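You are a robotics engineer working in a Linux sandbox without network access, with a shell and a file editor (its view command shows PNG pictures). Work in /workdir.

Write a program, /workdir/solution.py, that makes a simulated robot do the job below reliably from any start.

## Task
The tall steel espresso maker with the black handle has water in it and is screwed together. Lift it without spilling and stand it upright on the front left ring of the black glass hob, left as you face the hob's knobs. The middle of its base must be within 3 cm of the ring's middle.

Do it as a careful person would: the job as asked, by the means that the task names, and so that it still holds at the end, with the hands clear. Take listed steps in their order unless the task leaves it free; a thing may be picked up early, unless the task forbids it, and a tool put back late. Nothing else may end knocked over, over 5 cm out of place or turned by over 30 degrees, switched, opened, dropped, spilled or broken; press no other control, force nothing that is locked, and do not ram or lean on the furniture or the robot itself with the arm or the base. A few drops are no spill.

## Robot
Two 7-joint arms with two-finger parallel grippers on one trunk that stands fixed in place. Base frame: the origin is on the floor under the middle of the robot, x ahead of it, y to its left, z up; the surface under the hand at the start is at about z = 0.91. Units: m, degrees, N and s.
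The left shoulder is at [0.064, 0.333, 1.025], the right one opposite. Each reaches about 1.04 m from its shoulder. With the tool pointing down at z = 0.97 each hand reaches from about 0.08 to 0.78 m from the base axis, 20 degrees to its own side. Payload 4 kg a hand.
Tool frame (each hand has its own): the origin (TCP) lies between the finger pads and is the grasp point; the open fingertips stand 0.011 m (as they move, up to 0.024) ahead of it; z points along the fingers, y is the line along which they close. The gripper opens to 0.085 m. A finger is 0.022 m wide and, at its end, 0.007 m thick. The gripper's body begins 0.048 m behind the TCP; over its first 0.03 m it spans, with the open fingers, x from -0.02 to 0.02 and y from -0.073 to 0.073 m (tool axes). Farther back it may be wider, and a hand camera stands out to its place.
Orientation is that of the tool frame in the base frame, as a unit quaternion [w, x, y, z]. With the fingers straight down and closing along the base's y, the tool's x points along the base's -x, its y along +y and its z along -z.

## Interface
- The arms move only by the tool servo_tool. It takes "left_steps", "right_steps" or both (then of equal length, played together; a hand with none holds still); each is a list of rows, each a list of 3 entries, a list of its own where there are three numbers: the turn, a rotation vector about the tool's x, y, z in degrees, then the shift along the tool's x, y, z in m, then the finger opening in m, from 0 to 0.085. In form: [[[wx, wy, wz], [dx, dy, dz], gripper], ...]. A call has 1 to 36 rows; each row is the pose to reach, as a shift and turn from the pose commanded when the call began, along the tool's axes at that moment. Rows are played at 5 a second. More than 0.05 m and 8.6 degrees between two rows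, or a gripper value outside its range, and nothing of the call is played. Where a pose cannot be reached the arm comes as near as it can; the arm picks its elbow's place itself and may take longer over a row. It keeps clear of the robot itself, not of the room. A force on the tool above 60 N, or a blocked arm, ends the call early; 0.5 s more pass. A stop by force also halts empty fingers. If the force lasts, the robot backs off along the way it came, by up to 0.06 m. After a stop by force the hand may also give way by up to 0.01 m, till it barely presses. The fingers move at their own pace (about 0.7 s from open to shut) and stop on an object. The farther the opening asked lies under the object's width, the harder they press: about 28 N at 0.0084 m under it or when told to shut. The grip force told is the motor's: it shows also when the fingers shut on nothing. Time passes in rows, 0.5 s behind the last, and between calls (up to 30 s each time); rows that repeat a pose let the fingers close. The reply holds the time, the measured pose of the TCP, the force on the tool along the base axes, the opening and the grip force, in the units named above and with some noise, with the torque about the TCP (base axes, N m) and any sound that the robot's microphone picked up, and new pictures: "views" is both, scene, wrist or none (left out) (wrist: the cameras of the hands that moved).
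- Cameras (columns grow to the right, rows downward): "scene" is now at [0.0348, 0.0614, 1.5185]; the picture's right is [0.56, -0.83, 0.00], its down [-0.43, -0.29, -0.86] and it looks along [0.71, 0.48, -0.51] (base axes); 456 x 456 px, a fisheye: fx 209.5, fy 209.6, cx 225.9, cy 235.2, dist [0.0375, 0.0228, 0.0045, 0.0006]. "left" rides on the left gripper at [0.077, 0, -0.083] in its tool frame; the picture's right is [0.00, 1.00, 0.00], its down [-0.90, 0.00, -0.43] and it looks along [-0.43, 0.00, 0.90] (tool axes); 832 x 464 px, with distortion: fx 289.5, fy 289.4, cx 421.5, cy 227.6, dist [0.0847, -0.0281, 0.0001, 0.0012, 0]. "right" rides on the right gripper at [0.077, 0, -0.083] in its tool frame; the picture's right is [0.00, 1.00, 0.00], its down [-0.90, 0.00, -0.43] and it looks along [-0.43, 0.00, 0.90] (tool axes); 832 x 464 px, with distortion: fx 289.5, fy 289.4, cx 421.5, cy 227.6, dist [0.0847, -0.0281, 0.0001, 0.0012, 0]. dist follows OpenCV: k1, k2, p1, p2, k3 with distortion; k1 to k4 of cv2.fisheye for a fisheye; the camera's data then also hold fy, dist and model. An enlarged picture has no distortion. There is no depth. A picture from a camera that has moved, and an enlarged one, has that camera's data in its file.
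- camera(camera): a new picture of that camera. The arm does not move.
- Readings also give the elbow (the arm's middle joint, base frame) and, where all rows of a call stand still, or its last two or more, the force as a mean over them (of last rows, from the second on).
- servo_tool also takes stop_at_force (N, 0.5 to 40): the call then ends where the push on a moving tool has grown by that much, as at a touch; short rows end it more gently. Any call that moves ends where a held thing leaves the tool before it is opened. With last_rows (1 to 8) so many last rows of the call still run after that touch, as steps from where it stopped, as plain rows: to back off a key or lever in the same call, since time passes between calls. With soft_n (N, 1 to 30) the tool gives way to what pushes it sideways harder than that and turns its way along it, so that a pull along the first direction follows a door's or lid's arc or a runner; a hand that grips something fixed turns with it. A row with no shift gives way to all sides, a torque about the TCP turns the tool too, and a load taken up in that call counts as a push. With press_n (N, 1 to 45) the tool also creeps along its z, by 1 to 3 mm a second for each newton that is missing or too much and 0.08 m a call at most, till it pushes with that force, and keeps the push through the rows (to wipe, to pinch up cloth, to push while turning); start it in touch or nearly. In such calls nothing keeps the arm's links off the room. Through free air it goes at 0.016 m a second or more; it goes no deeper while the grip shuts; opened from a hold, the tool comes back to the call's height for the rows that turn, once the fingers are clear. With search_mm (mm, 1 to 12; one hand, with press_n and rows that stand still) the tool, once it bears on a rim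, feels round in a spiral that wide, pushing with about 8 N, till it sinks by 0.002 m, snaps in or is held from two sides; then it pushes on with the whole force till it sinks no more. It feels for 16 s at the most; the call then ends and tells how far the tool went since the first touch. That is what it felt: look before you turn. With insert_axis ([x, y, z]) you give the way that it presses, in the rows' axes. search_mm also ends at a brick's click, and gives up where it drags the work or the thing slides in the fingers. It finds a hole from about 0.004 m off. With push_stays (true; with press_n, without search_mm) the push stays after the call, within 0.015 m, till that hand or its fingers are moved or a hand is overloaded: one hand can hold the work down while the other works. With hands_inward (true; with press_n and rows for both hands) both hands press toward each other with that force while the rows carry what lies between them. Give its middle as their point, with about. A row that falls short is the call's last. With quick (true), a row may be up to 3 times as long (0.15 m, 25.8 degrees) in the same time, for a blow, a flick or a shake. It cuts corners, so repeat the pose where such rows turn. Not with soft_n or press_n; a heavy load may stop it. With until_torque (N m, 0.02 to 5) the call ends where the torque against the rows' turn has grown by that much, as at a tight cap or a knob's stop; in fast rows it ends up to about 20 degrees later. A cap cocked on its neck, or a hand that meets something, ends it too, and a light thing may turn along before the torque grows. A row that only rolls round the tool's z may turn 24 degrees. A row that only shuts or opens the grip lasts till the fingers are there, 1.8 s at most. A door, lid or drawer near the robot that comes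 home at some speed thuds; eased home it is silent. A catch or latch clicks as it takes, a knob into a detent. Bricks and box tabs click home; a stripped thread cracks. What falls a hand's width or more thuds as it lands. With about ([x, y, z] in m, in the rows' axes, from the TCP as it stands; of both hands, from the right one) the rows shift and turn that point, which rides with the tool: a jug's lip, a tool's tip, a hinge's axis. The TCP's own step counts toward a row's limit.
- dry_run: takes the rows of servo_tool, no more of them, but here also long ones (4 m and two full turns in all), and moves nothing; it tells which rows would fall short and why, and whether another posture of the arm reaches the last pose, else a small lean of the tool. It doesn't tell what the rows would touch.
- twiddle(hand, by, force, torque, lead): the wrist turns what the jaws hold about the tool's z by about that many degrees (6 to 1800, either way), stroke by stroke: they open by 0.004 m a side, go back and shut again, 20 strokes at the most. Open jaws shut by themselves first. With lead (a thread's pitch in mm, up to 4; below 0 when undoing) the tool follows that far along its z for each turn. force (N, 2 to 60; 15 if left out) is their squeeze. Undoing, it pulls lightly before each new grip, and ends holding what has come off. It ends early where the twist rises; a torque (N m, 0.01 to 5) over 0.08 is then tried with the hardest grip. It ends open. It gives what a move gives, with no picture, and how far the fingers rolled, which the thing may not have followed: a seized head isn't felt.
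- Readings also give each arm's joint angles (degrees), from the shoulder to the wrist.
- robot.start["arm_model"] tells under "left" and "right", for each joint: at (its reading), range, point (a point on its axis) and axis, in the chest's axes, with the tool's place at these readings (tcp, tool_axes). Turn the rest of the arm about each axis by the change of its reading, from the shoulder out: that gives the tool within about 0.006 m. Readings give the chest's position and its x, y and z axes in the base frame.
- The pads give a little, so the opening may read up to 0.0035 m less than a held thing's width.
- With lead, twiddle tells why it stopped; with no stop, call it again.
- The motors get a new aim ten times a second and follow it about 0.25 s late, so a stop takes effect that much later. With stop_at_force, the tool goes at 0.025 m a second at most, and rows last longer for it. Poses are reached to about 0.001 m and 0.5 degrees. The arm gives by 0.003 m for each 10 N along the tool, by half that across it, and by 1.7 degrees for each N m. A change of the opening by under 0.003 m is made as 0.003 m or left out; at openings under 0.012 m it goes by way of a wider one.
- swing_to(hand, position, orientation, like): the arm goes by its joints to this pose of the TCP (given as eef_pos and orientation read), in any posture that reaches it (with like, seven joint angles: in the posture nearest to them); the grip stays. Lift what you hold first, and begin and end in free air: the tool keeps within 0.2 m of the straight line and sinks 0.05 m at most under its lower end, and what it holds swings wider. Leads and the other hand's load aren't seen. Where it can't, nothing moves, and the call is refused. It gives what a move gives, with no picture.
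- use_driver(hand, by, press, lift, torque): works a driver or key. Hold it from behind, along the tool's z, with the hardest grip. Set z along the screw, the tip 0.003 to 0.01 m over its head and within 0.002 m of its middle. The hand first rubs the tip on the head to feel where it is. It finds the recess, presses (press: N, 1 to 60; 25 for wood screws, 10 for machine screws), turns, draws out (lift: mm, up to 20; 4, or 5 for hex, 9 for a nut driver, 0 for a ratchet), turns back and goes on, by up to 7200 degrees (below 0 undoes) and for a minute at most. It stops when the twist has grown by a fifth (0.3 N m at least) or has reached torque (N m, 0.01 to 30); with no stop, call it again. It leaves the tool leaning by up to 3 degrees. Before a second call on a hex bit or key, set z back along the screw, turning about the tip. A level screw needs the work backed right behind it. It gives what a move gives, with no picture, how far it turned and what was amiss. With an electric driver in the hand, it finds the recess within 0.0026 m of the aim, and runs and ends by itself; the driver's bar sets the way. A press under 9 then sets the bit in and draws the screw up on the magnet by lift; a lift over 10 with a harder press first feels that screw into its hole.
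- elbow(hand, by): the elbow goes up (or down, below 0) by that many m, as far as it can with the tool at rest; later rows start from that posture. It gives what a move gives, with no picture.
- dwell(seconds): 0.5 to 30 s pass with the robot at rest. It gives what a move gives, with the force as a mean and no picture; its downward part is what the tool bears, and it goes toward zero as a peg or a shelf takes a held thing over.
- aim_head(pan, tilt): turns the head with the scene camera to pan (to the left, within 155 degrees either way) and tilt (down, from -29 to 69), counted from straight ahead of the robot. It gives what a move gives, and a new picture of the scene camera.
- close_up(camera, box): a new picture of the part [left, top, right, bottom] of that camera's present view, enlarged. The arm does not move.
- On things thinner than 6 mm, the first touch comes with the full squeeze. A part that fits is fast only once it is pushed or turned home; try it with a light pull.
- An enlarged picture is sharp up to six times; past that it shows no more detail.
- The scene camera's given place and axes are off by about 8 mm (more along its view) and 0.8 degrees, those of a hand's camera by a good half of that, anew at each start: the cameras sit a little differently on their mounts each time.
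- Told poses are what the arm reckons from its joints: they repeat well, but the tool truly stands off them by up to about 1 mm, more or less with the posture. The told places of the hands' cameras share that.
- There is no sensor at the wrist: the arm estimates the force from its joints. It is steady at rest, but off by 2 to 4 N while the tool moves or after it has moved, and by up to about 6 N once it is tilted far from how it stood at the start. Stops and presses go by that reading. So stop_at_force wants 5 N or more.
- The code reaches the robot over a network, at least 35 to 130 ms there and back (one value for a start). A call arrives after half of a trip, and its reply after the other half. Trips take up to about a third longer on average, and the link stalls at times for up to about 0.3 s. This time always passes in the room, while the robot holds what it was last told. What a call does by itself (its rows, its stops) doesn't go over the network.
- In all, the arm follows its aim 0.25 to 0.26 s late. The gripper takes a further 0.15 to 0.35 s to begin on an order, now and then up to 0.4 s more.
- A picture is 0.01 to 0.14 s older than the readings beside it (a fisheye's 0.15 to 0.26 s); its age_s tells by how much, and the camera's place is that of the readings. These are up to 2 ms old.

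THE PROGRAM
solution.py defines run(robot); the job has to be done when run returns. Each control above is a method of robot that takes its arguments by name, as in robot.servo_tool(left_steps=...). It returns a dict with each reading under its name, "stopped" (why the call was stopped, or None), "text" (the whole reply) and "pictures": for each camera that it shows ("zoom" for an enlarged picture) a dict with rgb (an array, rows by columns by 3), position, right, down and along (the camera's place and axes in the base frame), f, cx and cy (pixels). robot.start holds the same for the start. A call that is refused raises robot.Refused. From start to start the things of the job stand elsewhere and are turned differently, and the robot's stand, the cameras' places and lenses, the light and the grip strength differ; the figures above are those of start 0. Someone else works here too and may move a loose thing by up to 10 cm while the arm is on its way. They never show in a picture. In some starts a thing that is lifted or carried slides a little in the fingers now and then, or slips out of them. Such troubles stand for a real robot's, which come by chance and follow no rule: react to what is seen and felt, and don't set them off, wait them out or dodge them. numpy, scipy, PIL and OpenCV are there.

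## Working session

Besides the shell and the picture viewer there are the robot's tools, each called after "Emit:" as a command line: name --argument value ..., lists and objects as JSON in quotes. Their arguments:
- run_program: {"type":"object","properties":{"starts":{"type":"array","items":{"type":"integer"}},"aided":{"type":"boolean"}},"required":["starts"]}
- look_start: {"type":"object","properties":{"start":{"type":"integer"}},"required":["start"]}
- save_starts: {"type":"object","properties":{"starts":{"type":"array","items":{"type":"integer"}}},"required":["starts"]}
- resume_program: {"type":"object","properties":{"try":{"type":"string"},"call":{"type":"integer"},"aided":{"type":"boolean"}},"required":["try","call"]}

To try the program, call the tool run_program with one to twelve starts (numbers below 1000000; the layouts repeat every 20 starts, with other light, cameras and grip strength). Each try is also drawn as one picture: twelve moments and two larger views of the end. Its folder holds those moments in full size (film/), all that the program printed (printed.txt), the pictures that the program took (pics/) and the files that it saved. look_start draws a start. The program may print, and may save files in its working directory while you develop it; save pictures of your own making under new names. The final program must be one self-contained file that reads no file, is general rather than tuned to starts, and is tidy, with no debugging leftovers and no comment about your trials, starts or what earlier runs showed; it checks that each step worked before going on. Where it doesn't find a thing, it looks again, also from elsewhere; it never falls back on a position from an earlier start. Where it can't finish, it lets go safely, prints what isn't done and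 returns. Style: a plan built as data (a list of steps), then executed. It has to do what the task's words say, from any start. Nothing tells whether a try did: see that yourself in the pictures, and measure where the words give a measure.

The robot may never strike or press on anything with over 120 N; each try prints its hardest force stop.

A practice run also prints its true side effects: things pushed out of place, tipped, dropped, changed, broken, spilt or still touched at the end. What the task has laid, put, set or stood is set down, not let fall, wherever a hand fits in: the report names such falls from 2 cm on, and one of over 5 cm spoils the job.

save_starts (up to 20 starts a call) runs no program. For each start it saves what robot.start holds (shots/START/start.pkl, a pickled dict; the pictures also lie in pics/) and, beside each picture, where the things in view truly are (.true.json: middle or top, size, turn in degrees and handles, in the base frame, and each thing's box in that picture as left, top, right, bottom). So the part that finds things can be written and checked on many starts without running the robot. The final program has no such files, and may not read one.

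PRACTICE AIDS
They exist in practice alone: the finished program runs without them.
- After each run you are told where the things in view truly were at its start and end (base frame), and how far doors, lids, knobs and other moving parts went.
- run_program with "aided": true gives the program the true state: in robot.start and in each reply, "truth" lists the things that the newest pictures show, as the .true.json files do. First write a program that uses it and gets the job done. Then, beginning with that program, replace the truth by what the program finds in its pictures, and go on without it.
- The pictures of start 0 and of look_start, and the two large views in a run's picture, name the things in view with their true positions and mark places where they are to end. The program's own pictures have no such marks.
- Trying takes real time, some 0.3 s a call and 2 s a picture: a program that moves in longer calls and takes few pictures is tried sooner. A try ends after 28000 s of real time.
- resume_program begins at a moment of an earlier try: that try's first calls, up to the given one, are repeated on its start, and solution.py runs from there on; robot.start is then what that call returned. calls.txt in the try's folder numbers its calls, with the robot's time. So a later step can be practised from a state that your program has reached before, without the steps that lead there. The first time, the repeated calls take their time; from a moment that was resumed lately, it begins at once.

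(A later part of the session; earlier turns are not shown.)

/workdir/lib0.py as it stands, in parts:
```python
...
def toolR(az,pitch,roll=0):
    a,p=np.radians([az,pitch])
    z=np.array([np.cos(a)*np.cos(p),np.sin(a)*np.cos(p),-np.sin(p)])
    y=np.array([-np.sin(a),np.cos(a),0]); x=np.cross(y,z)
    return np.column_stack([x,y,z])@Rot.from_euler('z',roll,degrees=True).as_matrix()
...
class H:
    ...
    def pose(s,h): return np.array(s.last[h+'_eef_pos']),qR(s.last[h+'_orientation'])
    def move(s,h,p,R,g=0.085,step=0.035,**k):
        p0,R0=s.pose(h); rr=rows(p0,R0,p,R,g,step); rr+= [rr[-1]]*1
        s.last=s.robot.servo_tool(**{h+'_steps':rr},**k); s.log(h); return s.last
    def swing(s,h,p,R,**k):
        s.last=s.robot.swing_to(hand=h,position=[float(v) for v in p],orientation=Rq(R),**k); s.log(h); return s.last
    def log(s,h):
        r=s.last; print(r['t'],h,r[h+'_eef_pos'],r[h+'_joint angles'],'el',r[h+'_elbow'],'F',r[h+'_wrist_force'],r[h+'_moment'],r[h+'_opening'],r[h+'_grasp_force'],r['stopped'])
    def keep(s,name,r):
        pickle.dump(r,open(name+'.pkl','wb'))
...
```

View /tmp/a.png

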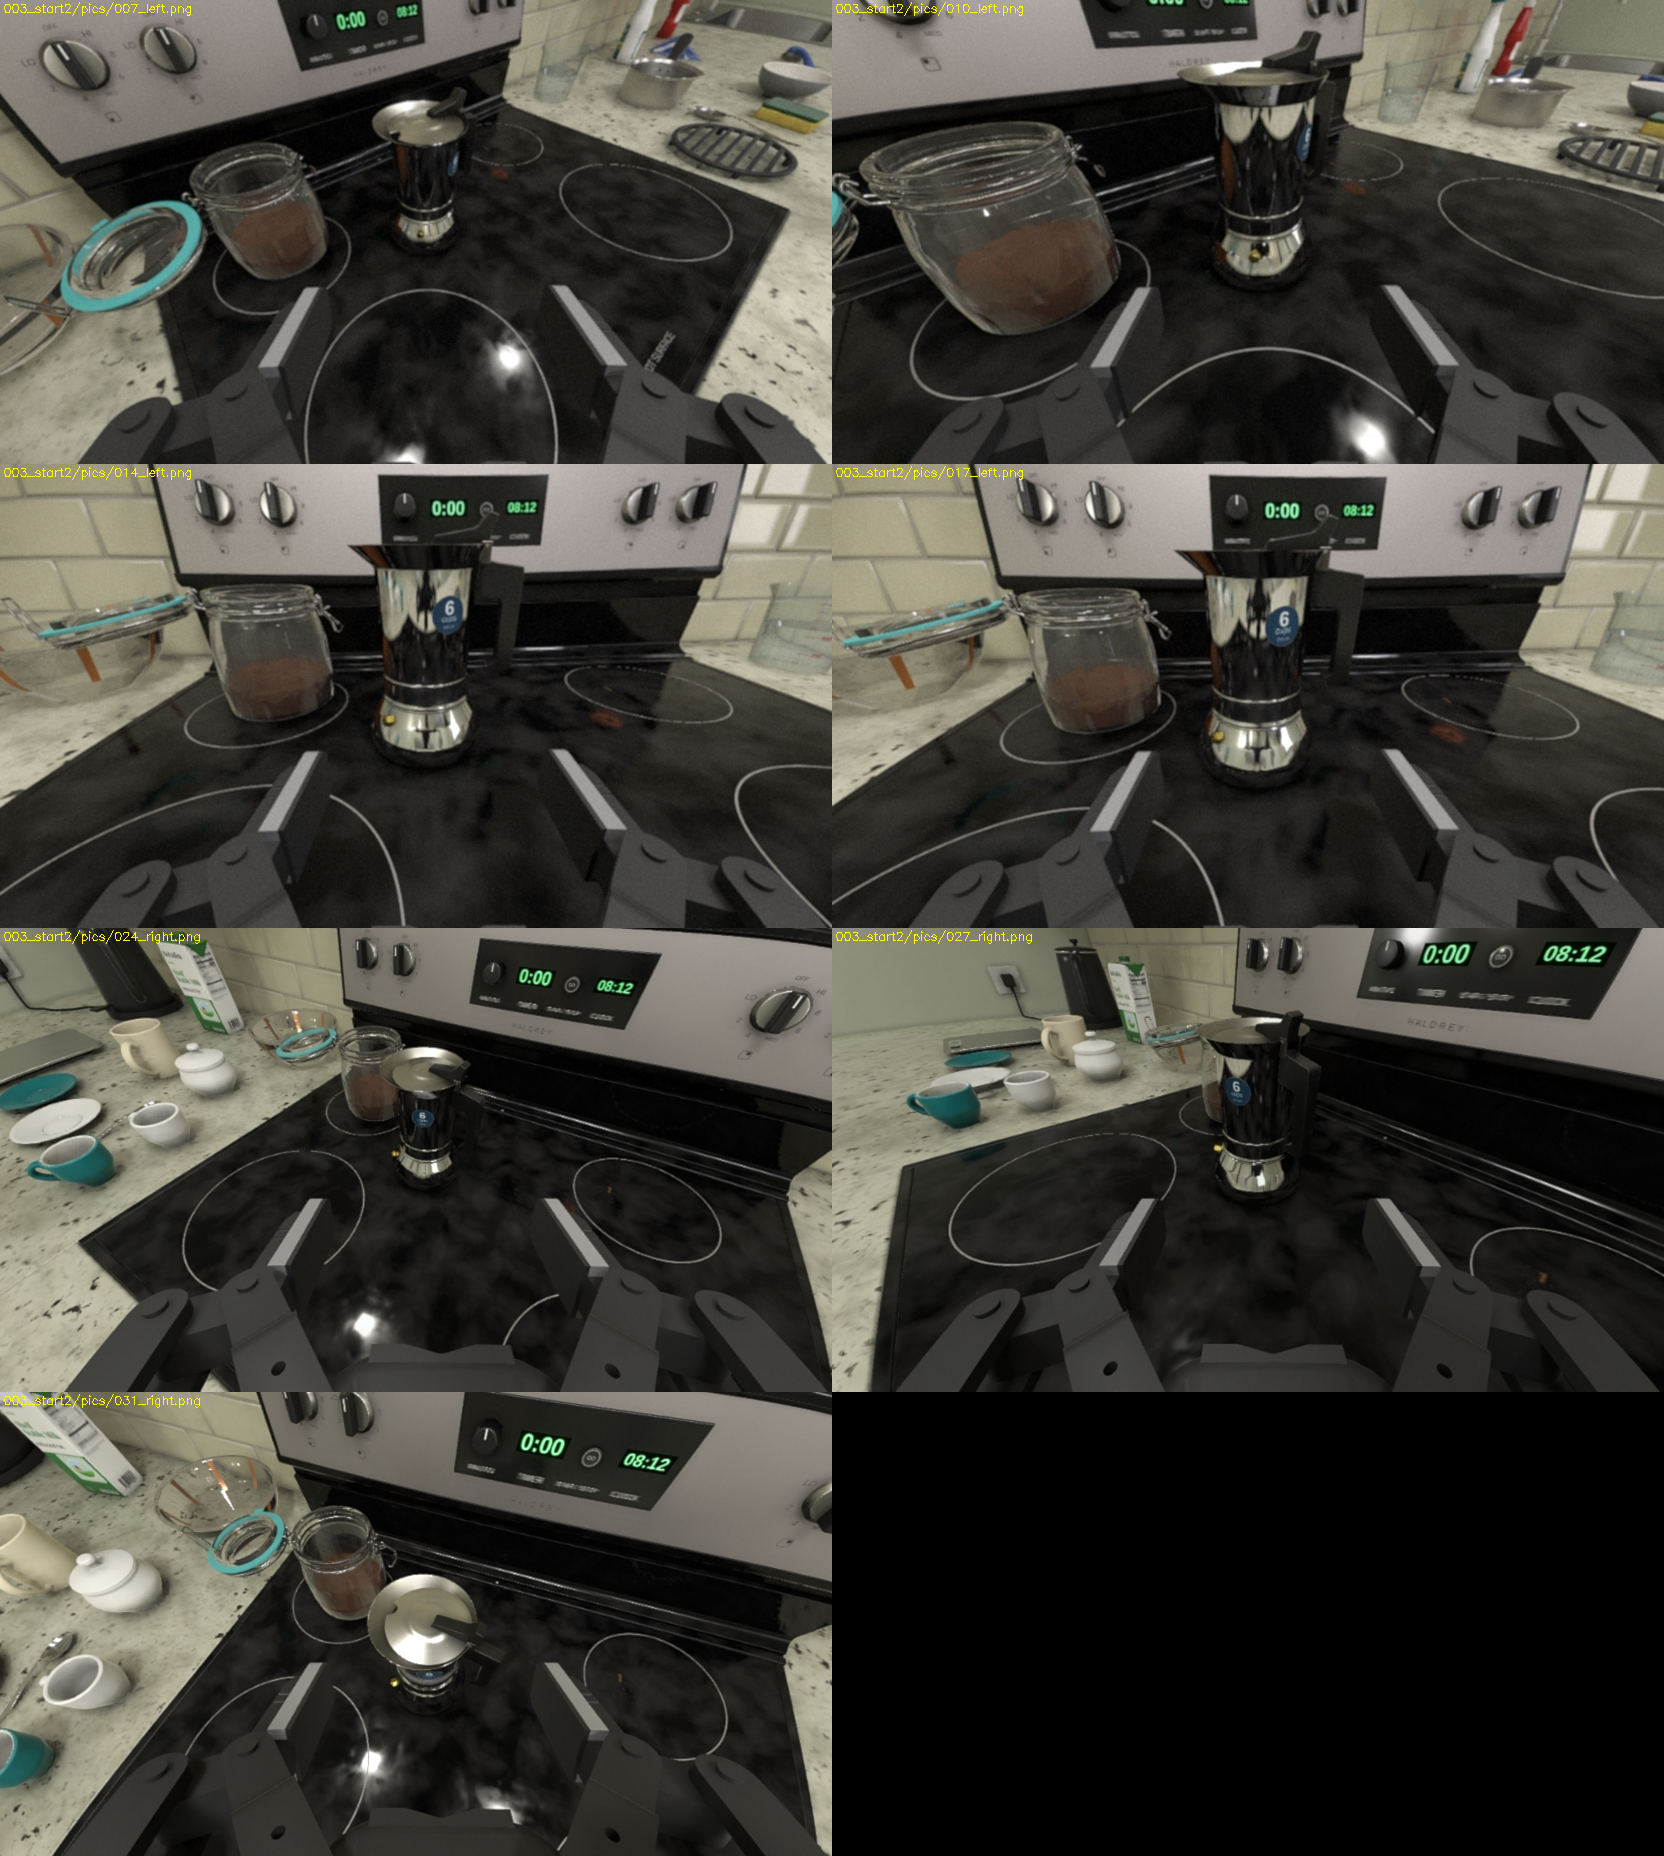

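View /tmp/b.png

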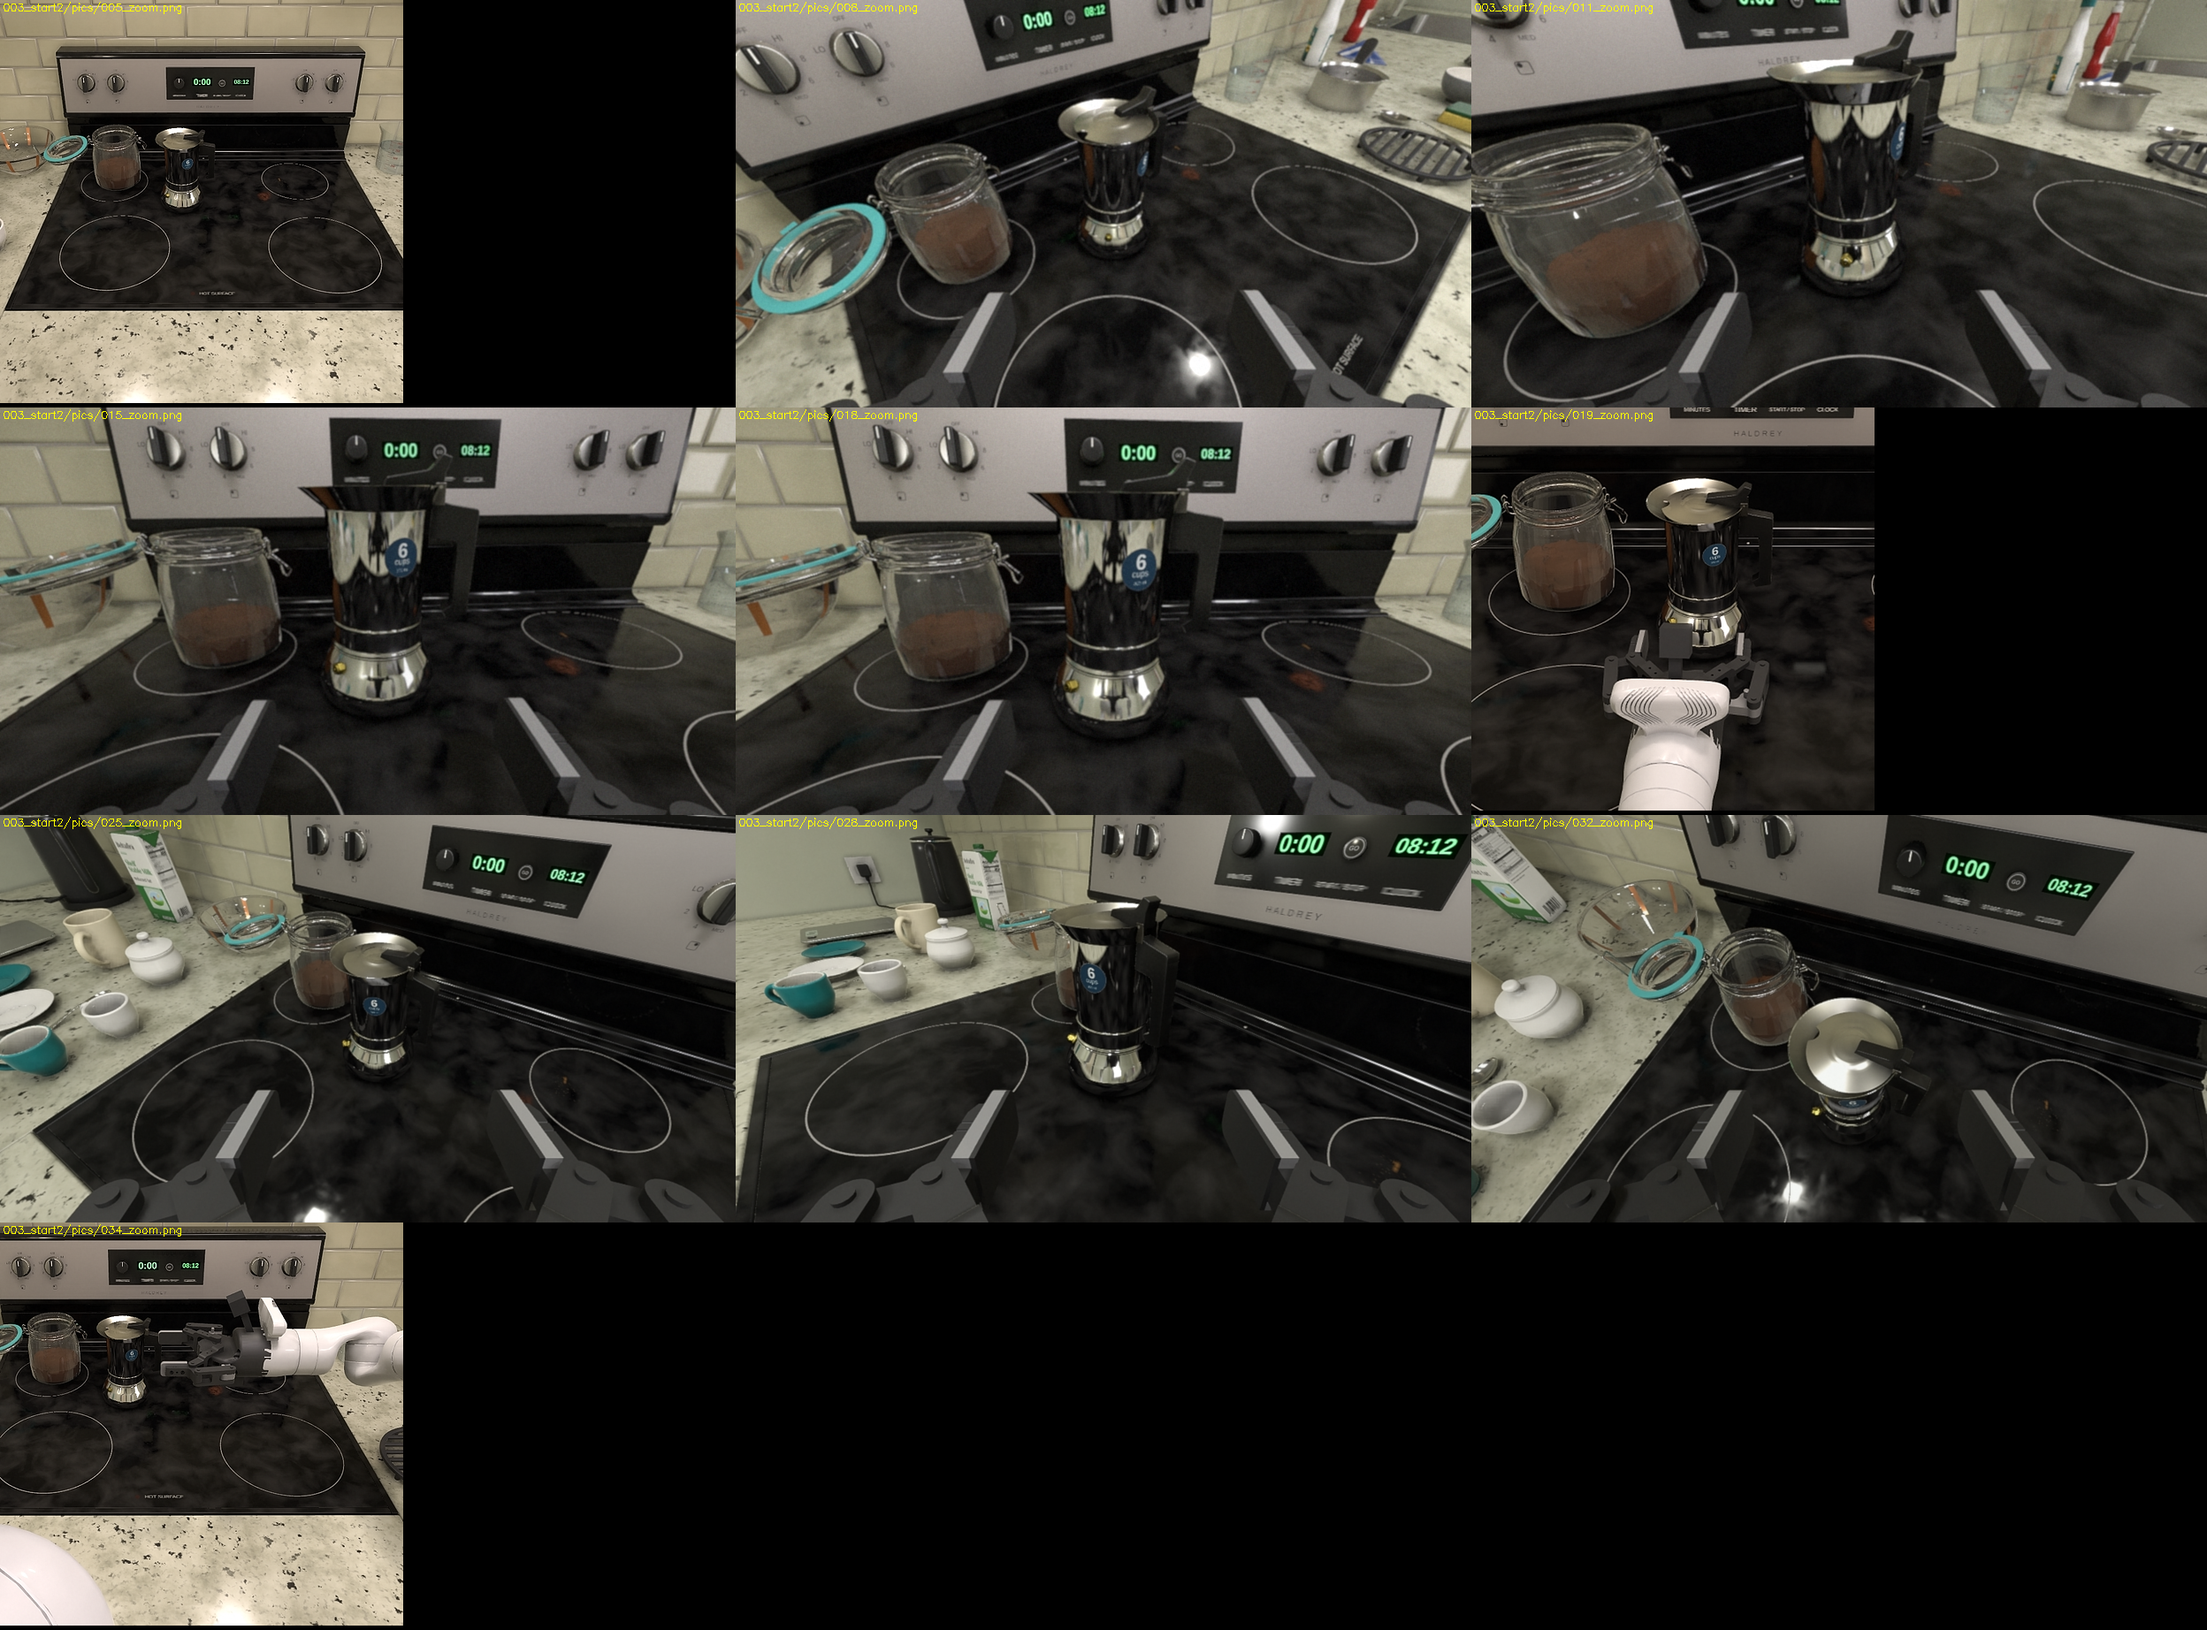

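```bash
cd /workdir; cat > cam.py <<'E'
import numpy as np, cv2, pickle, json
def project(pic,P):
    d=np.asarray(P,float)-np.asarray(pic['position'])
    X,Y,Z=d@np.asarray(pic['right']),d@np.asarray(pic['down']),d@np.asarray(pic['along'])
    x,y=X/Z,Y/Z
    m=pic.get('model')
    if m=='fisheye':
        r=np.hypot(X,Y)+1e-12; t=np.arctan2(r,Z); k=pic['dist']
        td=t*(1+k[0]*t**2+k[1]*t**4+k[2]*t**6+k[3]*t**8); x,y=X/r*td,Y/r*td
    elif m=='radial':
        k1,k2,p1,p2,k3=pic['dist']; r2=x*x+y*y; s=1+k1*r2+k2*r2**2+k3*r2**3
        x,y=x*s+2*p1*x*y+p2*(r2+2*x*x),y*s+p1*(r2+2*y*y)+2*p2*x*y
    return np.stack([pic['cx']+pic['f']*x,pic['cy']+pic.get('fy',pic['f'])*y],-1)
def sample(pic,P,img=None):
    uv=project(pic,P).astype(np.float32)
    return cv2.remap(pic['rgb'] if img is None else img,uv[...,0],uv[...,1],cv2.INTER_CUBIC)
def ld(f):
    r=pickle.load(open(f,'rb')); return list(r['pictures'].values())[0],r
def gam(i,g=0.55): return (255*(i/255.)**g).astype(np.uint8)
E
cat > m1.py <<'E'
from cam import *
out=[]
for f in ['z3','s1']:
    pic,r=ld(f'runs/003_start2/{f}.pkl')
    c=np.array([0.861,0.019]); a=np.radians(-94); u=np.array([np.cos(a),np.sin(a),0])
    S,Z=np.meshgrid(np.arange(-0.08,0.1,0.00025),np.arange(1.12,0.89,-0.00025))
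    P=np.array([*c,0])+S[...,None]*u+Z[...,None]*np.array([0,0,1])
    im=gam(sample(pic,P))[...,::-1].copy()
    for s in np.arange(-0.08,0.1,0.01):
        x=int((s+0.08)/0.00025); im[::8,x]=(0,255,0); cv2.putText(im,'%d'%round(s*1000),(x,12),0,0.4,(0,255,255),1)
    for z in np.arange(0.89,1.12,0.01):
        y=min(int((1.12-z)/0.00025),im.shape[0]-1); im[y,::8]=(0,255,0); cv2.putText(im,'%d'%round(z*1000),(0,y),0,0.4,(0,255,255),1)
    out.append(im)
pic,r=ld('runs/003_start2/z6.pkl')
S,T=np.meshgrid(np.arange(-0.08,0.1,0.00025),np.arange(0.115,-0.115,-0.00025)); v=np.array([-u[1],u[0],0])
P=np.array([*c,1.078])+S[...,None]*u+T[...,None]*v
im=gam(sample(pic,P))[...,::-1].copy()
for s in np.arange(-0.08,0.1,0.01):
    x=int((s+0.08)/0.00025); im[::8,x]=(0,255,0); cv2.putText(im,'%d'%round(s*1000),(x,12),0,0.4,(0,255,255),1)
for z in np.arange(-0.11,0.115,0.01):
    y=min(int((0.115-z)/0.00025),im.shape[0]-1); im[y,::8]=(0,255,0); cv2.putText(im,'%d'%round(z*1000),(0,y),0,0.4,(0,255,255),1)
out.append(im[:out[0].shape[0]])
h=min(o.shape[0] for o in out)
cv2.imwrite('/tmp/a.png',np.hstack([o[:h] for o in out]))
for t in r['truth']: print(t)
E
python3 m1.py
```

```text
{'name': 'espresso maker boiler', 'centre': [0.861, 0.019, 0.946], 'size': [0.104, 0.102, 0.068], 'yaw': -94.0, 'tilt': 0, 'foot_top_z': [0.912, 0.98]}
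{'name': 'front left ring', 'top': [0.695, 0.155, 0.912], 'size': [0.19, 0.19], 'yaw': -90.0}
{'name': 'espresso maker lid', 'centre': [0.86, 0.011, 1.08], 'handles': [[0.86, 0.003, 1.087]], 'moves': 'turns', 'axis': [1.0, -0.07, 0.0], 'pivot': [0.858, -0.025, 1.082], 'now': -0.0, 'shut_open': [0.0, 108.0]}
{'name': 'espresso maker top', 'centre': [0.86, 0.01, 1.024], 'size': [0.13, 0.1, 0.12], 'yaw': -94.0, 'tilt': 0, 'foot_top_z': [0.964, 1.084], 'handles': [[0.856, -0.048, 1.024]]}
{'name': 'espresso cup', 'centre': [0.595, 0.43, 0.938], 'size': [0.084, 0.06, 0.056], 'yaw': 150.0, 'tilt': 0, 'foot_top_z': [0.91, 0.966], 'handles': [[0.562, 0.449, 0.947]]}
{'name': 'espresso cup', 'centre': [0.7, 0.42, 0.938], 'size': [0.084, 0.06, 0.056], 'yaw': 110.0, 'tilt': 0, 'foot_top_z': [0.91, 0.966], 'handles': [[0.687, 0.456, 0.947]]}
{'name': 'timer dial', 'centre': [1.068, 0.028, 1.128], 'handles': [[1.066, 0.028, 1.129]], 'moves': 'turns', 'axis': [0.99, 0.0, -0.16], 'pivot': [1.076, 0.028, 1.127], 'now': 0.0, 'shut_open': [0.0, 300.0]}
{'name': 'swing-top jar clasp', 'centre': [0.981, 0.121, 1.005], 'handles': [[0.984, 0.115, 0.997]], 'moves': 'turns', 'axis': [-0.95, -0.33, 0.0], 'pivot': [0.978, 0.133, 1.016], 'now': 33.0, 'shut_open': [0.0, 75.0]}
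{'name': 'timer start key', 'centre': [1.074, -0.08, 1.126], 'handles': [[1.072, -0.08, 1.126]], 'moves': 'slides', 'axis': [0.99, 0.0, -0.16], 'now': -0.0, 'shut_open': [0.0, 0.002]}
{'name': 'teaspoon', 'centre': [0.68, 0.525, 0.917], 'size': [0.14, 0.029, 0.014], 'yaw': 5.0, 'tilt': 0, 'foot_top_z': [0.91, 0.924], 'handles': [[0.661, 0.523, 0.917]]}
{'name': 'swing-top coffee jar', 'centre': [0.959, 0.187, 0.977], 'size': [0.119, 0.114, 0.13], 'yaw': -71.0, 'tilt': 0, 'foot_top_z': [0.912, 1.042]}
{'name': 'rear left ring knob', 'centre': [1.067, 0.187, 1.128], 'handles': [[1.059, 0.187, 1.129]], 'moves': 'turns', 'axis': [0.99, 0.0, -0.16], 'pivot': [1.077, 0.187, 1.126], 'now': 0.0, 'shut_open': [0.0, 285.0]}
{'name': 'saucer', 'centre': [0.63, 0.61, 0.918], 'size': [0.12, 0.118, 0.016], 'yaw': -90.0, 'tilt': 0, 'foot_top_z': [0.91, 0.926]}
{'name': 'swing-top jar lid', 'centre': [0.923, 0.294, 1.019], 'handles': [[0.908, 0.337, 1.006]], 'moves': 'turns', 'axis': [-0.95, -0.33, 0.0], 'pivot': [0.941, 0.241, 1.04], 'now': 192.0, 'shut_open': [0.0, 192.0]}
{'name': 'sugar bowl lid', 'centre': [0.835, 0.495, 0.986], 'size': [0.078, 0.078, 0.036], 'yaw': -90.0, 'tilt': 0, 'foot_top_z': [0.968, 1.004], 'handles': [[0.835, 0.495, 1.0]]}
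{'name': 'rear right ring knob', 'centre': [1.067, -0.287, 1.128], 'handles': [[1.058, -0.287, 1.129]], 'moves': 'turns', 'axis': [0.99, 0.0, -0.16], 'pivot': [1.077, -0.287, 1.126], 'now': 0.0, 'shut_open': [0.0, 285.0]}
```

View /tmp/a.png

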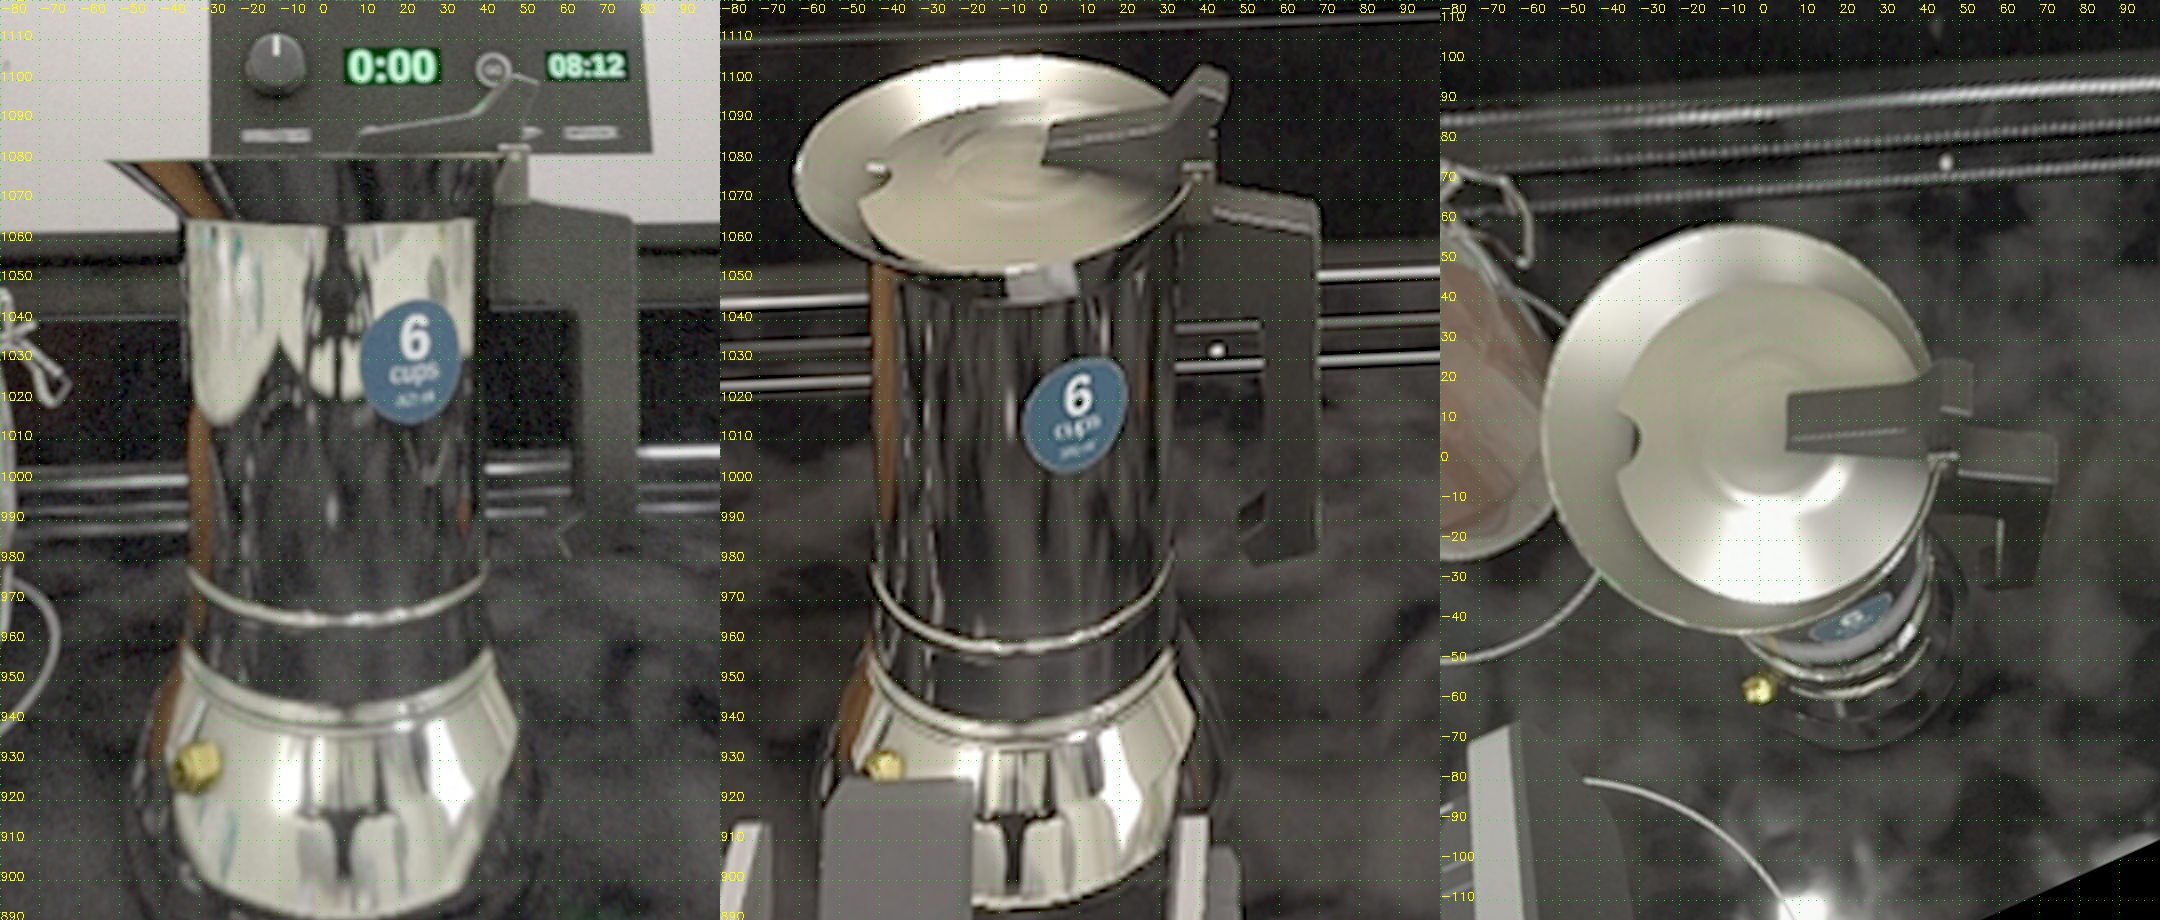

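```bash
cd /workdir; cat > kin.py <<'E'
import numpy as np, pickle
from scipy.spatial.transform import Rotation as Rot
from scipy.optimize import least_squares
from lib0 import toolR
class Arm:
    def __init__(s,start,h):
        s.m=start['arm_model'][h]; s.o=np.array(start['chest position'])
    def fk(s,q):
        m=s.m; R=np.eye(3); t=np.zeros(3); pts=[]
        for a,p,d in zip(m['axis'],m['point'],np.radians(np.array(q)-m['at'])):
            a=np.array(a)/np.linalg.norm(a); p=np.array(p); pts.append(R@p+t+s.o)
            Rj=Rot.from_rotvec(a*d).as_matrix(); t=R@(p-Rj@p)+t; R=R@Rj
        return R@np.array(m['tcp'])+t+s.o, R@np.array(m['tool_axes']).T, np.array(pts)
    def ik(s,p,R,q0,w=0.0005):
        def f(q):
            a,B,_=s.fk(q)
            return np.r_[(a-p)*10,Rot.from_matrix(B.T@R).as_rotvec()*3,w*(q[2]-q0[2])]
        r=least_squares(f,q0); return r.x,np.abs(r.fun[:6]).max()
if __name__=='__main__':
    np.set_printoptions(precision=3,suppress=True,linewidth=200)
    for i in range(20):
        d=pickle.load(open(f'shots/{i}/start.pkl','rb'))
        print(i,d['left_joint angles'],d['right_joint angles'],d['left_orientation'],d['right_orientation'],d['chest position'], Arm(d,'left').fk([0,20,0,100,0,-30,0])[0],Arm(d,'right').fk([0,20,0,100,0,-30,0])[0])
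        print('      ',[(k,v['f'],v['cx'],v['cy']) for k,v in d['pictures'].items()])
    for h in ['left','right']:
        A=Arm(d,h); print(A.fk([0,20,0,100,0,-30,0]))
E
python3 kin.py
```

```text
0 [52.9, 17.2, 67.1, 84.8, -15.9, 88.2, -166.3] [31.3, 6.2, -3.7, 79.2, 0.4, 94.7, 145.1] [0.002, 0.0, 1.0, 0.0] [0.0, 0.0, 1.0, 0.0] [0.0001, 0.0, 1.0246] [0.786 0.328 1.263] [ 0.786 -0.329  1.263]
       [('scene', 209.5, 225.9, 235.2), ('right', 289.5, 421.5, 227.6), ('left', 289.5, 421.5, 227.6)]
1 [28.5, 7.9, -8.3, 71.5, 1.2, 100.8, 143.6] [35.1, 3.9, 3.1, 76.8, -0.2, 99.2, 147.9] [0.0, 0.0, 1.0, 0.0] [0.001, 0.0, 1.0, 0.0] [-0.0001, -0.0002, 1.0247] [0.786 0.329 1.263] [ 0.786 -0.329  1.263]
       [('scene', 209.5, 225.9, 235.2), ('right', 289.5, 421.5, 227.6), ('left', 289.5, 421.5, 227.6)]
2 [-25.3, 13.0, -56.8, 77.8, 11.0, 94.7, 150.1] [16.0, 20.9, -22.8, 70.4, 7.9, 90.2, 142.6] [0.002, -0.001, 1.0, 0.0] [0.0, 0.0, 1.0, 0.0] [0.0001, -0.0001, 1.0248] [0.786 0.329 1.263] [ 0.786 -0.329  1.263]
       [('scene', 209.5, 225.9, 235.2), ('right', 289.5, 421.5, 227.6), ('left', 289.5, 421.5, 227.6)]
3 [8.3, 15.2, -23.8, 72.0, 6.1, 94.1, 149.1] [-42.7, 26.1, -89.6, 87.9, 26.1, 91.7, 134.0] [0.0, 0.001, 1.0, 0.0] [0.001, 0.0, 1.0, 0.001] [-0.0, -0.0002, 1.0248] [0.786 0.329 1.263] [ 0.786 -0.329  1.263]
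       [('scene', 209.5, 225.9, 235.2), ('right', 289.5, 421.5, 227.6), ('left', 289.5, 421.5, 227.6)]
4 [4.5, 14.7, -27.1, 76.2, 6.6, 90.6, 149.3] [-17.2, 17.8, -54.7, 82.4, 14.4, 87.2, 143.0] [0.001, 0.001, 1.0, -0.001] [-0.001, 0.001, 1.0, 0.001] [0.0, -0.0001, 1.0248] [0.786 0.329 1.263] [ 0.786 -0.329  1.263]
       [('scene', 209.5, 225.9, 235.2), ('right', 289.5, 421.5, 227.6), ('left', 289.5, 421.5, 227.6)]
5 [4.9, 20.8, -36.0, 75.2, 12.1, 87.8, 140.5] [-13.8, 15.2, -47.1, 83.3, 11.1, 86.2, 146.9] [0.0, 0.001, 1.0, 0.0] [0.0, 0.001, 1.0, 0.0] [0.0, -0.0001, 1.0248] [0.786 0.329 1.263] [ 0.786 -0.329  1.263]
       [('scene', 209.5, 225.9, 235.2), ('right', 289.5, 421.5, 227.6), ('left', 289.5, 421.5, 227.6)]
6 [127.1, -25.0, 81.3, 87.8, 24.9, 95.6, 135.9] [35.9, 11.4, -3.4, 69.2, 0.7, 99.4, 140.8] [0.001, 0.0, 1.0, 0.0] [0.0, 0.0, 1.0, 0.0] [0.0, 0.0001, 1.0247] [0.786 0.329 1.263] [ 0.786 -0.329  1.263]
       [('scene', 209.5, 225.9, 235.2), ('right', 289.5, 421.5, 227.6), ('left', 289.5, 421.5, 227.6)]
7 [32.3, 2.2, 1.8, 76.7, -0.1, 101.1, 149.5] [-44.4, 21.9, -87.2, 82.9, 22.0, 95.6, 139.7] [0.0, 0.0, 1.0, 0.0] [0.0, 0.0, 1.0, -0.001] [0.0001, 0.0002, 1.0248] [0.786 0.329 1.263] [ 0.786 -0.328  1.263]
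       [('scene', 209.5, 225.9, 235.2), ('right', 289.5, 421.5, 227.6), ('left', 289.5, 421.5, 227.6)]
8 [28.1, 5.6, -6.4, 77.4, 0.6, 97.0, 145.5] [-12.0, 16.7, -47.5, 82.9, 12.3, 85.6, 144.8] [0.0, 0.0, 1.0, 0.0] [0.0, 0.001, 1.0, 0.001] [0.0001, 0.0001, 1.0248] [0.786 0.329 1.263] [ 0.786 -0.328  1.263]
       [('scene', 209.5, 225.9, 235.2), ('right', 289.5, 421.5, 227.6), ('left', 289.5, 421.5, 227.6)]
9 [28.1, 7.4, -8.3, 73.9, 1.0, 98.7, 143.8] [-18.7, 12.9, -49.7, 78.2, 9.9, 93.4, 150.4] [0.001, 0.001, 1.0, -0.001] [0.0, 0.0, 1.0, -0.001] [-0.0, -0.0001, 1.0248] [0.786 0.329 1.263] [ 0.786 -0.329  1.263]
       [('scene', 209.5, 225.9, 235.2), ('right', 289.5, 421.5, 227.6), ('left', 289.5, 421.5, 227.6)]
10 [37.8, 8.6, 1.3, 78.7, -0.2, 92.7, 143.5] [-33.1, 18.8, -70.3, 88.4, 17.6, 85.4, 142.4] [-0.001, 0.001, 1.0, 0.0] [-0.001, 0.0, 1.0, 0.0] [-0.0001, -0.0001, 1.0247] [0.786 0.329 1.263] [ 0.786 -0.329  1.263]
       [('scene', 209.5, 225.9, 235.2), ('right', 289.5, 421.5, 227.6), ('left', 289.5, 421.5, 227.6)]
11 [0.2, 14.3, -30.3, 83.2, 7.1, 84.3, 149.5] [32.2, 1.1, 2.7, 77.4, 0.0, 101.5, 150.4] [0.002, 0.0, 1.0, -0.002] [0.0, 0.001, 1.0, 0.0] [0.0001, -0.0003, 1.0248] [0.786 0.328 1.263] [ 0.786 -0.329  1.263]
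       [('scene', 209.5, 225.9, 235.2), ('right', 289.5, 421.5, 227.6), ('left', 289.5, 421.5, 227.6)]
12 [-7.4, 10.5, -32.7, 86.7, 5.7, 84.6, 154.6] [0.3, 16.0, -33.7, 78.5, 8.8, 88.1, 146.7] [-0.001, 0.0, 1.0, 0.001] [0.0, 0.0, 1.0, 0.0] [-0.0, 0.0, 1.0246] [0.786 0.329 1.263] [ 0.786 -0.329  1.263]
       [('scene', 209.5, 225.9, 235.2), ('right', 289.5, 421.5, 227.6), ('left', 289.5, 421.5, 227.6)]
13 [-12.3, 14.6, -45.6, 79.0, 10.3, 90.7, 147.9] [27.9, 1.9, -2.8, 80.2, 0.1, 97.9, 149.3] [0.0, 0.002, 1.0, 0.0] [0.0, 0.0, 1.0, 0.0] [-0.0001, 0.0, 1.0248] [0.786 0.329 1.263] [ 0.786 -0.328  1.263]
       [('scene', 209.5, 225.9, 235.2), ('right', 289.5, 421.5, 227.6), ('left', 289.5, 421.5, 227.6)]
14 [1.6, 15.1, -31.3, 74.7, 7.8, 92.3, 148.3] [-22.1, 11.0, -50.1, 74.9, 8.5, 97.9, 153.7] [0.0, 0.0, 1.0, 0.0] [0.001, 0.0, 1.0, 0.0] [0.0001, 0.0, 1.0247] [0.786 0.329 1.263] [ 0.786 -0.329  1.263]
       [('scene', 209.5, 225.9, 235.2), ('right', 289.5, 421.5, 227.6), ('left', 289.5, 421.5, 227.6)]
15 [-6.4, 11.9, -34.3, 83.6, 6.8, 86.5, 152.2] [-13.8, 18.5, -52.3, 82.0, 14.6, 86.5, 142.1] [0.0, -0.001, 1.0, 0.001] [0.0, 0.0, 1.0, 0.0] [0.0001, -0.0, 1.0247] [0.786 0.329 1.263] [ 0.786 -0.329  1.263]
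       [('scene', 209.5, 225.9, 235.2), ('right', 289.5, 421.5, 227.6), ('left', 289.5, 421.5, 227.6)]
16 [-3.8, 17.1, -40.0, 79.1, 10.9, 87.6, 144.7] [-34.5, 18.4, -71.5, 87.1, 17.4, 87.0, 142.9] [0.0, 0.001, 1.0, 0.0] [0.0, 0.0, 1.0, 0.001] [-0.0001, -0.0002, 1.0249] [0.786 0.328 1.263] [ 0.786 -0.329  1.263]
       [('scene', 209.5, 225.9, 235.2), ('right', 289.5, 421.5, 227.6), ('left', 289.5, 421.5, 227.6)]
17 [31.3, 3.3, -0.3, 75.6, 0.0, 101.0, 148.4] [34.2, 6.2, -0.2, 76.5, 0.0, 97.3, 145.6] [0.0, 0.0, 1.0, 0.0] [0.0, 0.0, 1.0, 0.0] [-0.0, -0.0, 1.0248] [0.786 0.329 1.263] [ 0.786 -0.328  1.263]
       [('scene', 209.5, 225.9, 235.2), ('right', 289.5, 421.5, 227.6), ('left', 289.5, 421.5, 227.6)]
18 [-50.1, 22.4, -92.7, 83.3, 22.6, 97.2, 140.1] [8.1, 19.2, -30.5, 70.2, 9.6, 93.1, 143.2] [0.0, 0.0, 1.0, 0.0] [-0.001, 0.001, 1.0, 0.0] [-0.0002, 0.0001, 1.0248] [0.785 0.329 1.263] [ 0.785 -0.329  1.263]
       [('scene', 209.5, 225.9, 235.2), ('right', 289.5, 421.5, 227.6), ('left', 289.5, 421.5, 227.6)]
19 [136.8, -45.4, 76.6, 84.2, 45.4, 103.6, 127.8] [4.8, 17.5, -31.6, 71.4, 9.0, 93.5, 145.2] [0.001, -0.001, 1.0, 0.0] [0.0, 0.002, 1.0, 0.001] [-0.0002, -0.0, 1.0247] [0.785 0.329 1.263] [ 0.785 -0.329  1.263]
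       [('scene', 209.5, 225.9, 235.2), ('right', 289.5, 421.5, 227.6), ('left', 289.5, 421.5, 227.6)]
(array([0.785, 0.329, 1.263]), array([[-0.,  0.,  1.],
       [-0., -1.,  0.],
       [ 1., -0.,  0.]]), array([[0.06 , 0.33 , 0.896],
       [0.06 , 0.335, 1.025],
       [0.132, 0.342, 1.222],
       [0.204, 0.335, 1.42 ],
       [0.384, 0.329, 1.316],
       [0.476, 0.329, 1.263],
       [0.643, 0.329, 1.263]]))
(array([ 0.785, -0.329,  1.263]), array([[-0., -0.,  1.],
       [ 0., -1., -0.],
       [ 1.,  0.,  0.]]), array([[ 0.06 , -0.33 ,  0.896],
       [ 0.06 , -0.335,  1.025],
       [ 0.132, -0.342,  1.222],
       [ 0.204, -0.335,  1.42 ],
       [ 0.384, -0.329,  1.316],
       [ 0.476, -0.329,  1.263],
       [ 0.643, -0.329,  1.263]]))
```

```bash
cd /workdir; cat > aided.py <<'E'
SH={'left':np.array([0.064,0.333,1.025]),'right':np.array([0.064,-0.333,1.025])}
def u(az): return np.array([np.cos(np.radians(az)),np.sin(np.radians(az)),0])
def span(h,p,az,pitch): return np.linalg.norm(p-0.31*toolR(az,pitch)[:,2]-SH[h])
def pot(r):
    t=[t for t in r['truth'] if t['name']=='espresso maker boiler']
    return (np.array([*t[0]['centre'][:2],0]),t[0]['yaw'],t[0]) if t else None
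def run(robot):
    h=H(robot); D={}
    ring=np.array([*[t for t in robot.start['truth'] if t['name']=='front left ring'][0]['top'][:2],0])
    def snap(name,cam,box=None):
        r=robot.camera(camera=cam) if box is None else robot.close_up(camera=cam,box=box)
        r['hand']=cam; r['state']={k:v for k,v in h.last.items() if k not in('pictures','text')}
        D[name]=r; p=pot(r); print('  ',name,p and (p[2]['centre'],p[2]['yaw'],p[2]['tilt'])); return r
    Z=np.array([0,0,1.])
    try:
        for hand,s in (('left',1),('right',-1)):
            p,R=h.pose(hand)
            h.move(hand,[p[0],p[1]+0.05*s,1.2],R)
            h.swing(hand,[0.55,0.44*s,1.2],toolR(0,20,180),like=[-15*s*1.0 if hand=='left' else -15.0,-10,0,120,0,-10,0])
        r=robot.aim_head(pan=0,tilt=35); D['wide']=r
        r=snap('hob','scene',[135,160,335,320]); c,yaw,_=pot(r)
        print([ (t['name'],t['centre'],t.get('yaw')) for t in r['truth'] if 'jar' in t['name']])
        best=[]
        for hand in SH:
            for th in range(40,91,5):
                az=yaw+th; d=span(hand,c+1.016*Z,az,8)
                if d<0.715: best.append((abs(th-57)+400*max(0,d-0.66)+(5 if hand=='right' else 0),hand,az))
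        _,hand,az=min(best); print('choice',hand,az)
        a=np.degrees(np.arctan2(*(ring-SH[hand])[1::-1]))
        h.move(hand,ring-0.15*u(a)+1.15*Z,toolR(a,20,180)); snap('ring',hand)
        for name,d,z,pitch in [('look',0.2,1.10,14),('mid',0.14,1.04,8),('near',0.08,1.016,8)]:
            for k in range(3):
                h.move(hand,c-d*u(az)+z*Z,toolR(az,pitch,180)); r=snap(name+str(k),hand)
                c2,yaw2,_=pot(r)
                if np.linalg.norm(c2-c)<0.003: break
                print('MOVED',c,c2,yaw,yaw2); az+=yaw2-yaw; c,yaw=c2,yaw2
        snap('nearzoom',hand,[221,100,621,400])
        R=toolR(az,8,180); G=c-0.004*u(az)+1.016*Z
        h.move(hand,G,R,step=0.012); snap('at',hand)
        h.last=robot.servo_tool(**{hand+'_steps':[[[0,0,0],[0,0,0],0.0]]*5}); h.log(hand); snap('grip',hand)
        h.move(hand,G+0.03*Z,R,g=0.0,step=0.006); h.last=robot.dwell(seconds=0.5); h.log(hand); snap('lift',hand)
        az2=min([a for a in range(-40,60,5) if span(hand,ring+1.016*Z,a,8)<0.67],key=lambda a:abs(a-az))
        R=toolR(az2,8,180); G=ring-0.004*u(az2)+1.016*Z
        h.move(hand,G+0.03*Z,R,g=0.0,step=0.016); h.last=robot.dwell(seconds=0.5); h.log(hand); snap('over',hand)
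        h.move(hand,G-0.003*Z,R,g=0.0,step=0.0015,stop_at_force=6); h.last=robot.dwell(seconds=0.5); h.log(hand); snap('set',hand)
        h.last=robot.servo_tool(**{hand+'_steps':[[[0,0,0],[0,0,0],0.085]]*3}); h.log(hand)
        p,_=h.pose(hand)
        h.move(hand,p-0.08*u(az2),R,step=0.015); snap('back',hand)
        h.move(hand,p-0.16*u(az2)+0.1*Z,toolR(az2,14,180)); snap('check',hand)
        h.move(hand,[0.55,0.44*(1 if hand=='left' else -1),1.2],toolR(0,20,180))
        snap('end','scene',[135,160,335,320])
    finally:
        h.keep('data',D)
E
cat lib0.py aided.py > solution.py
```

```text
(no output)
```

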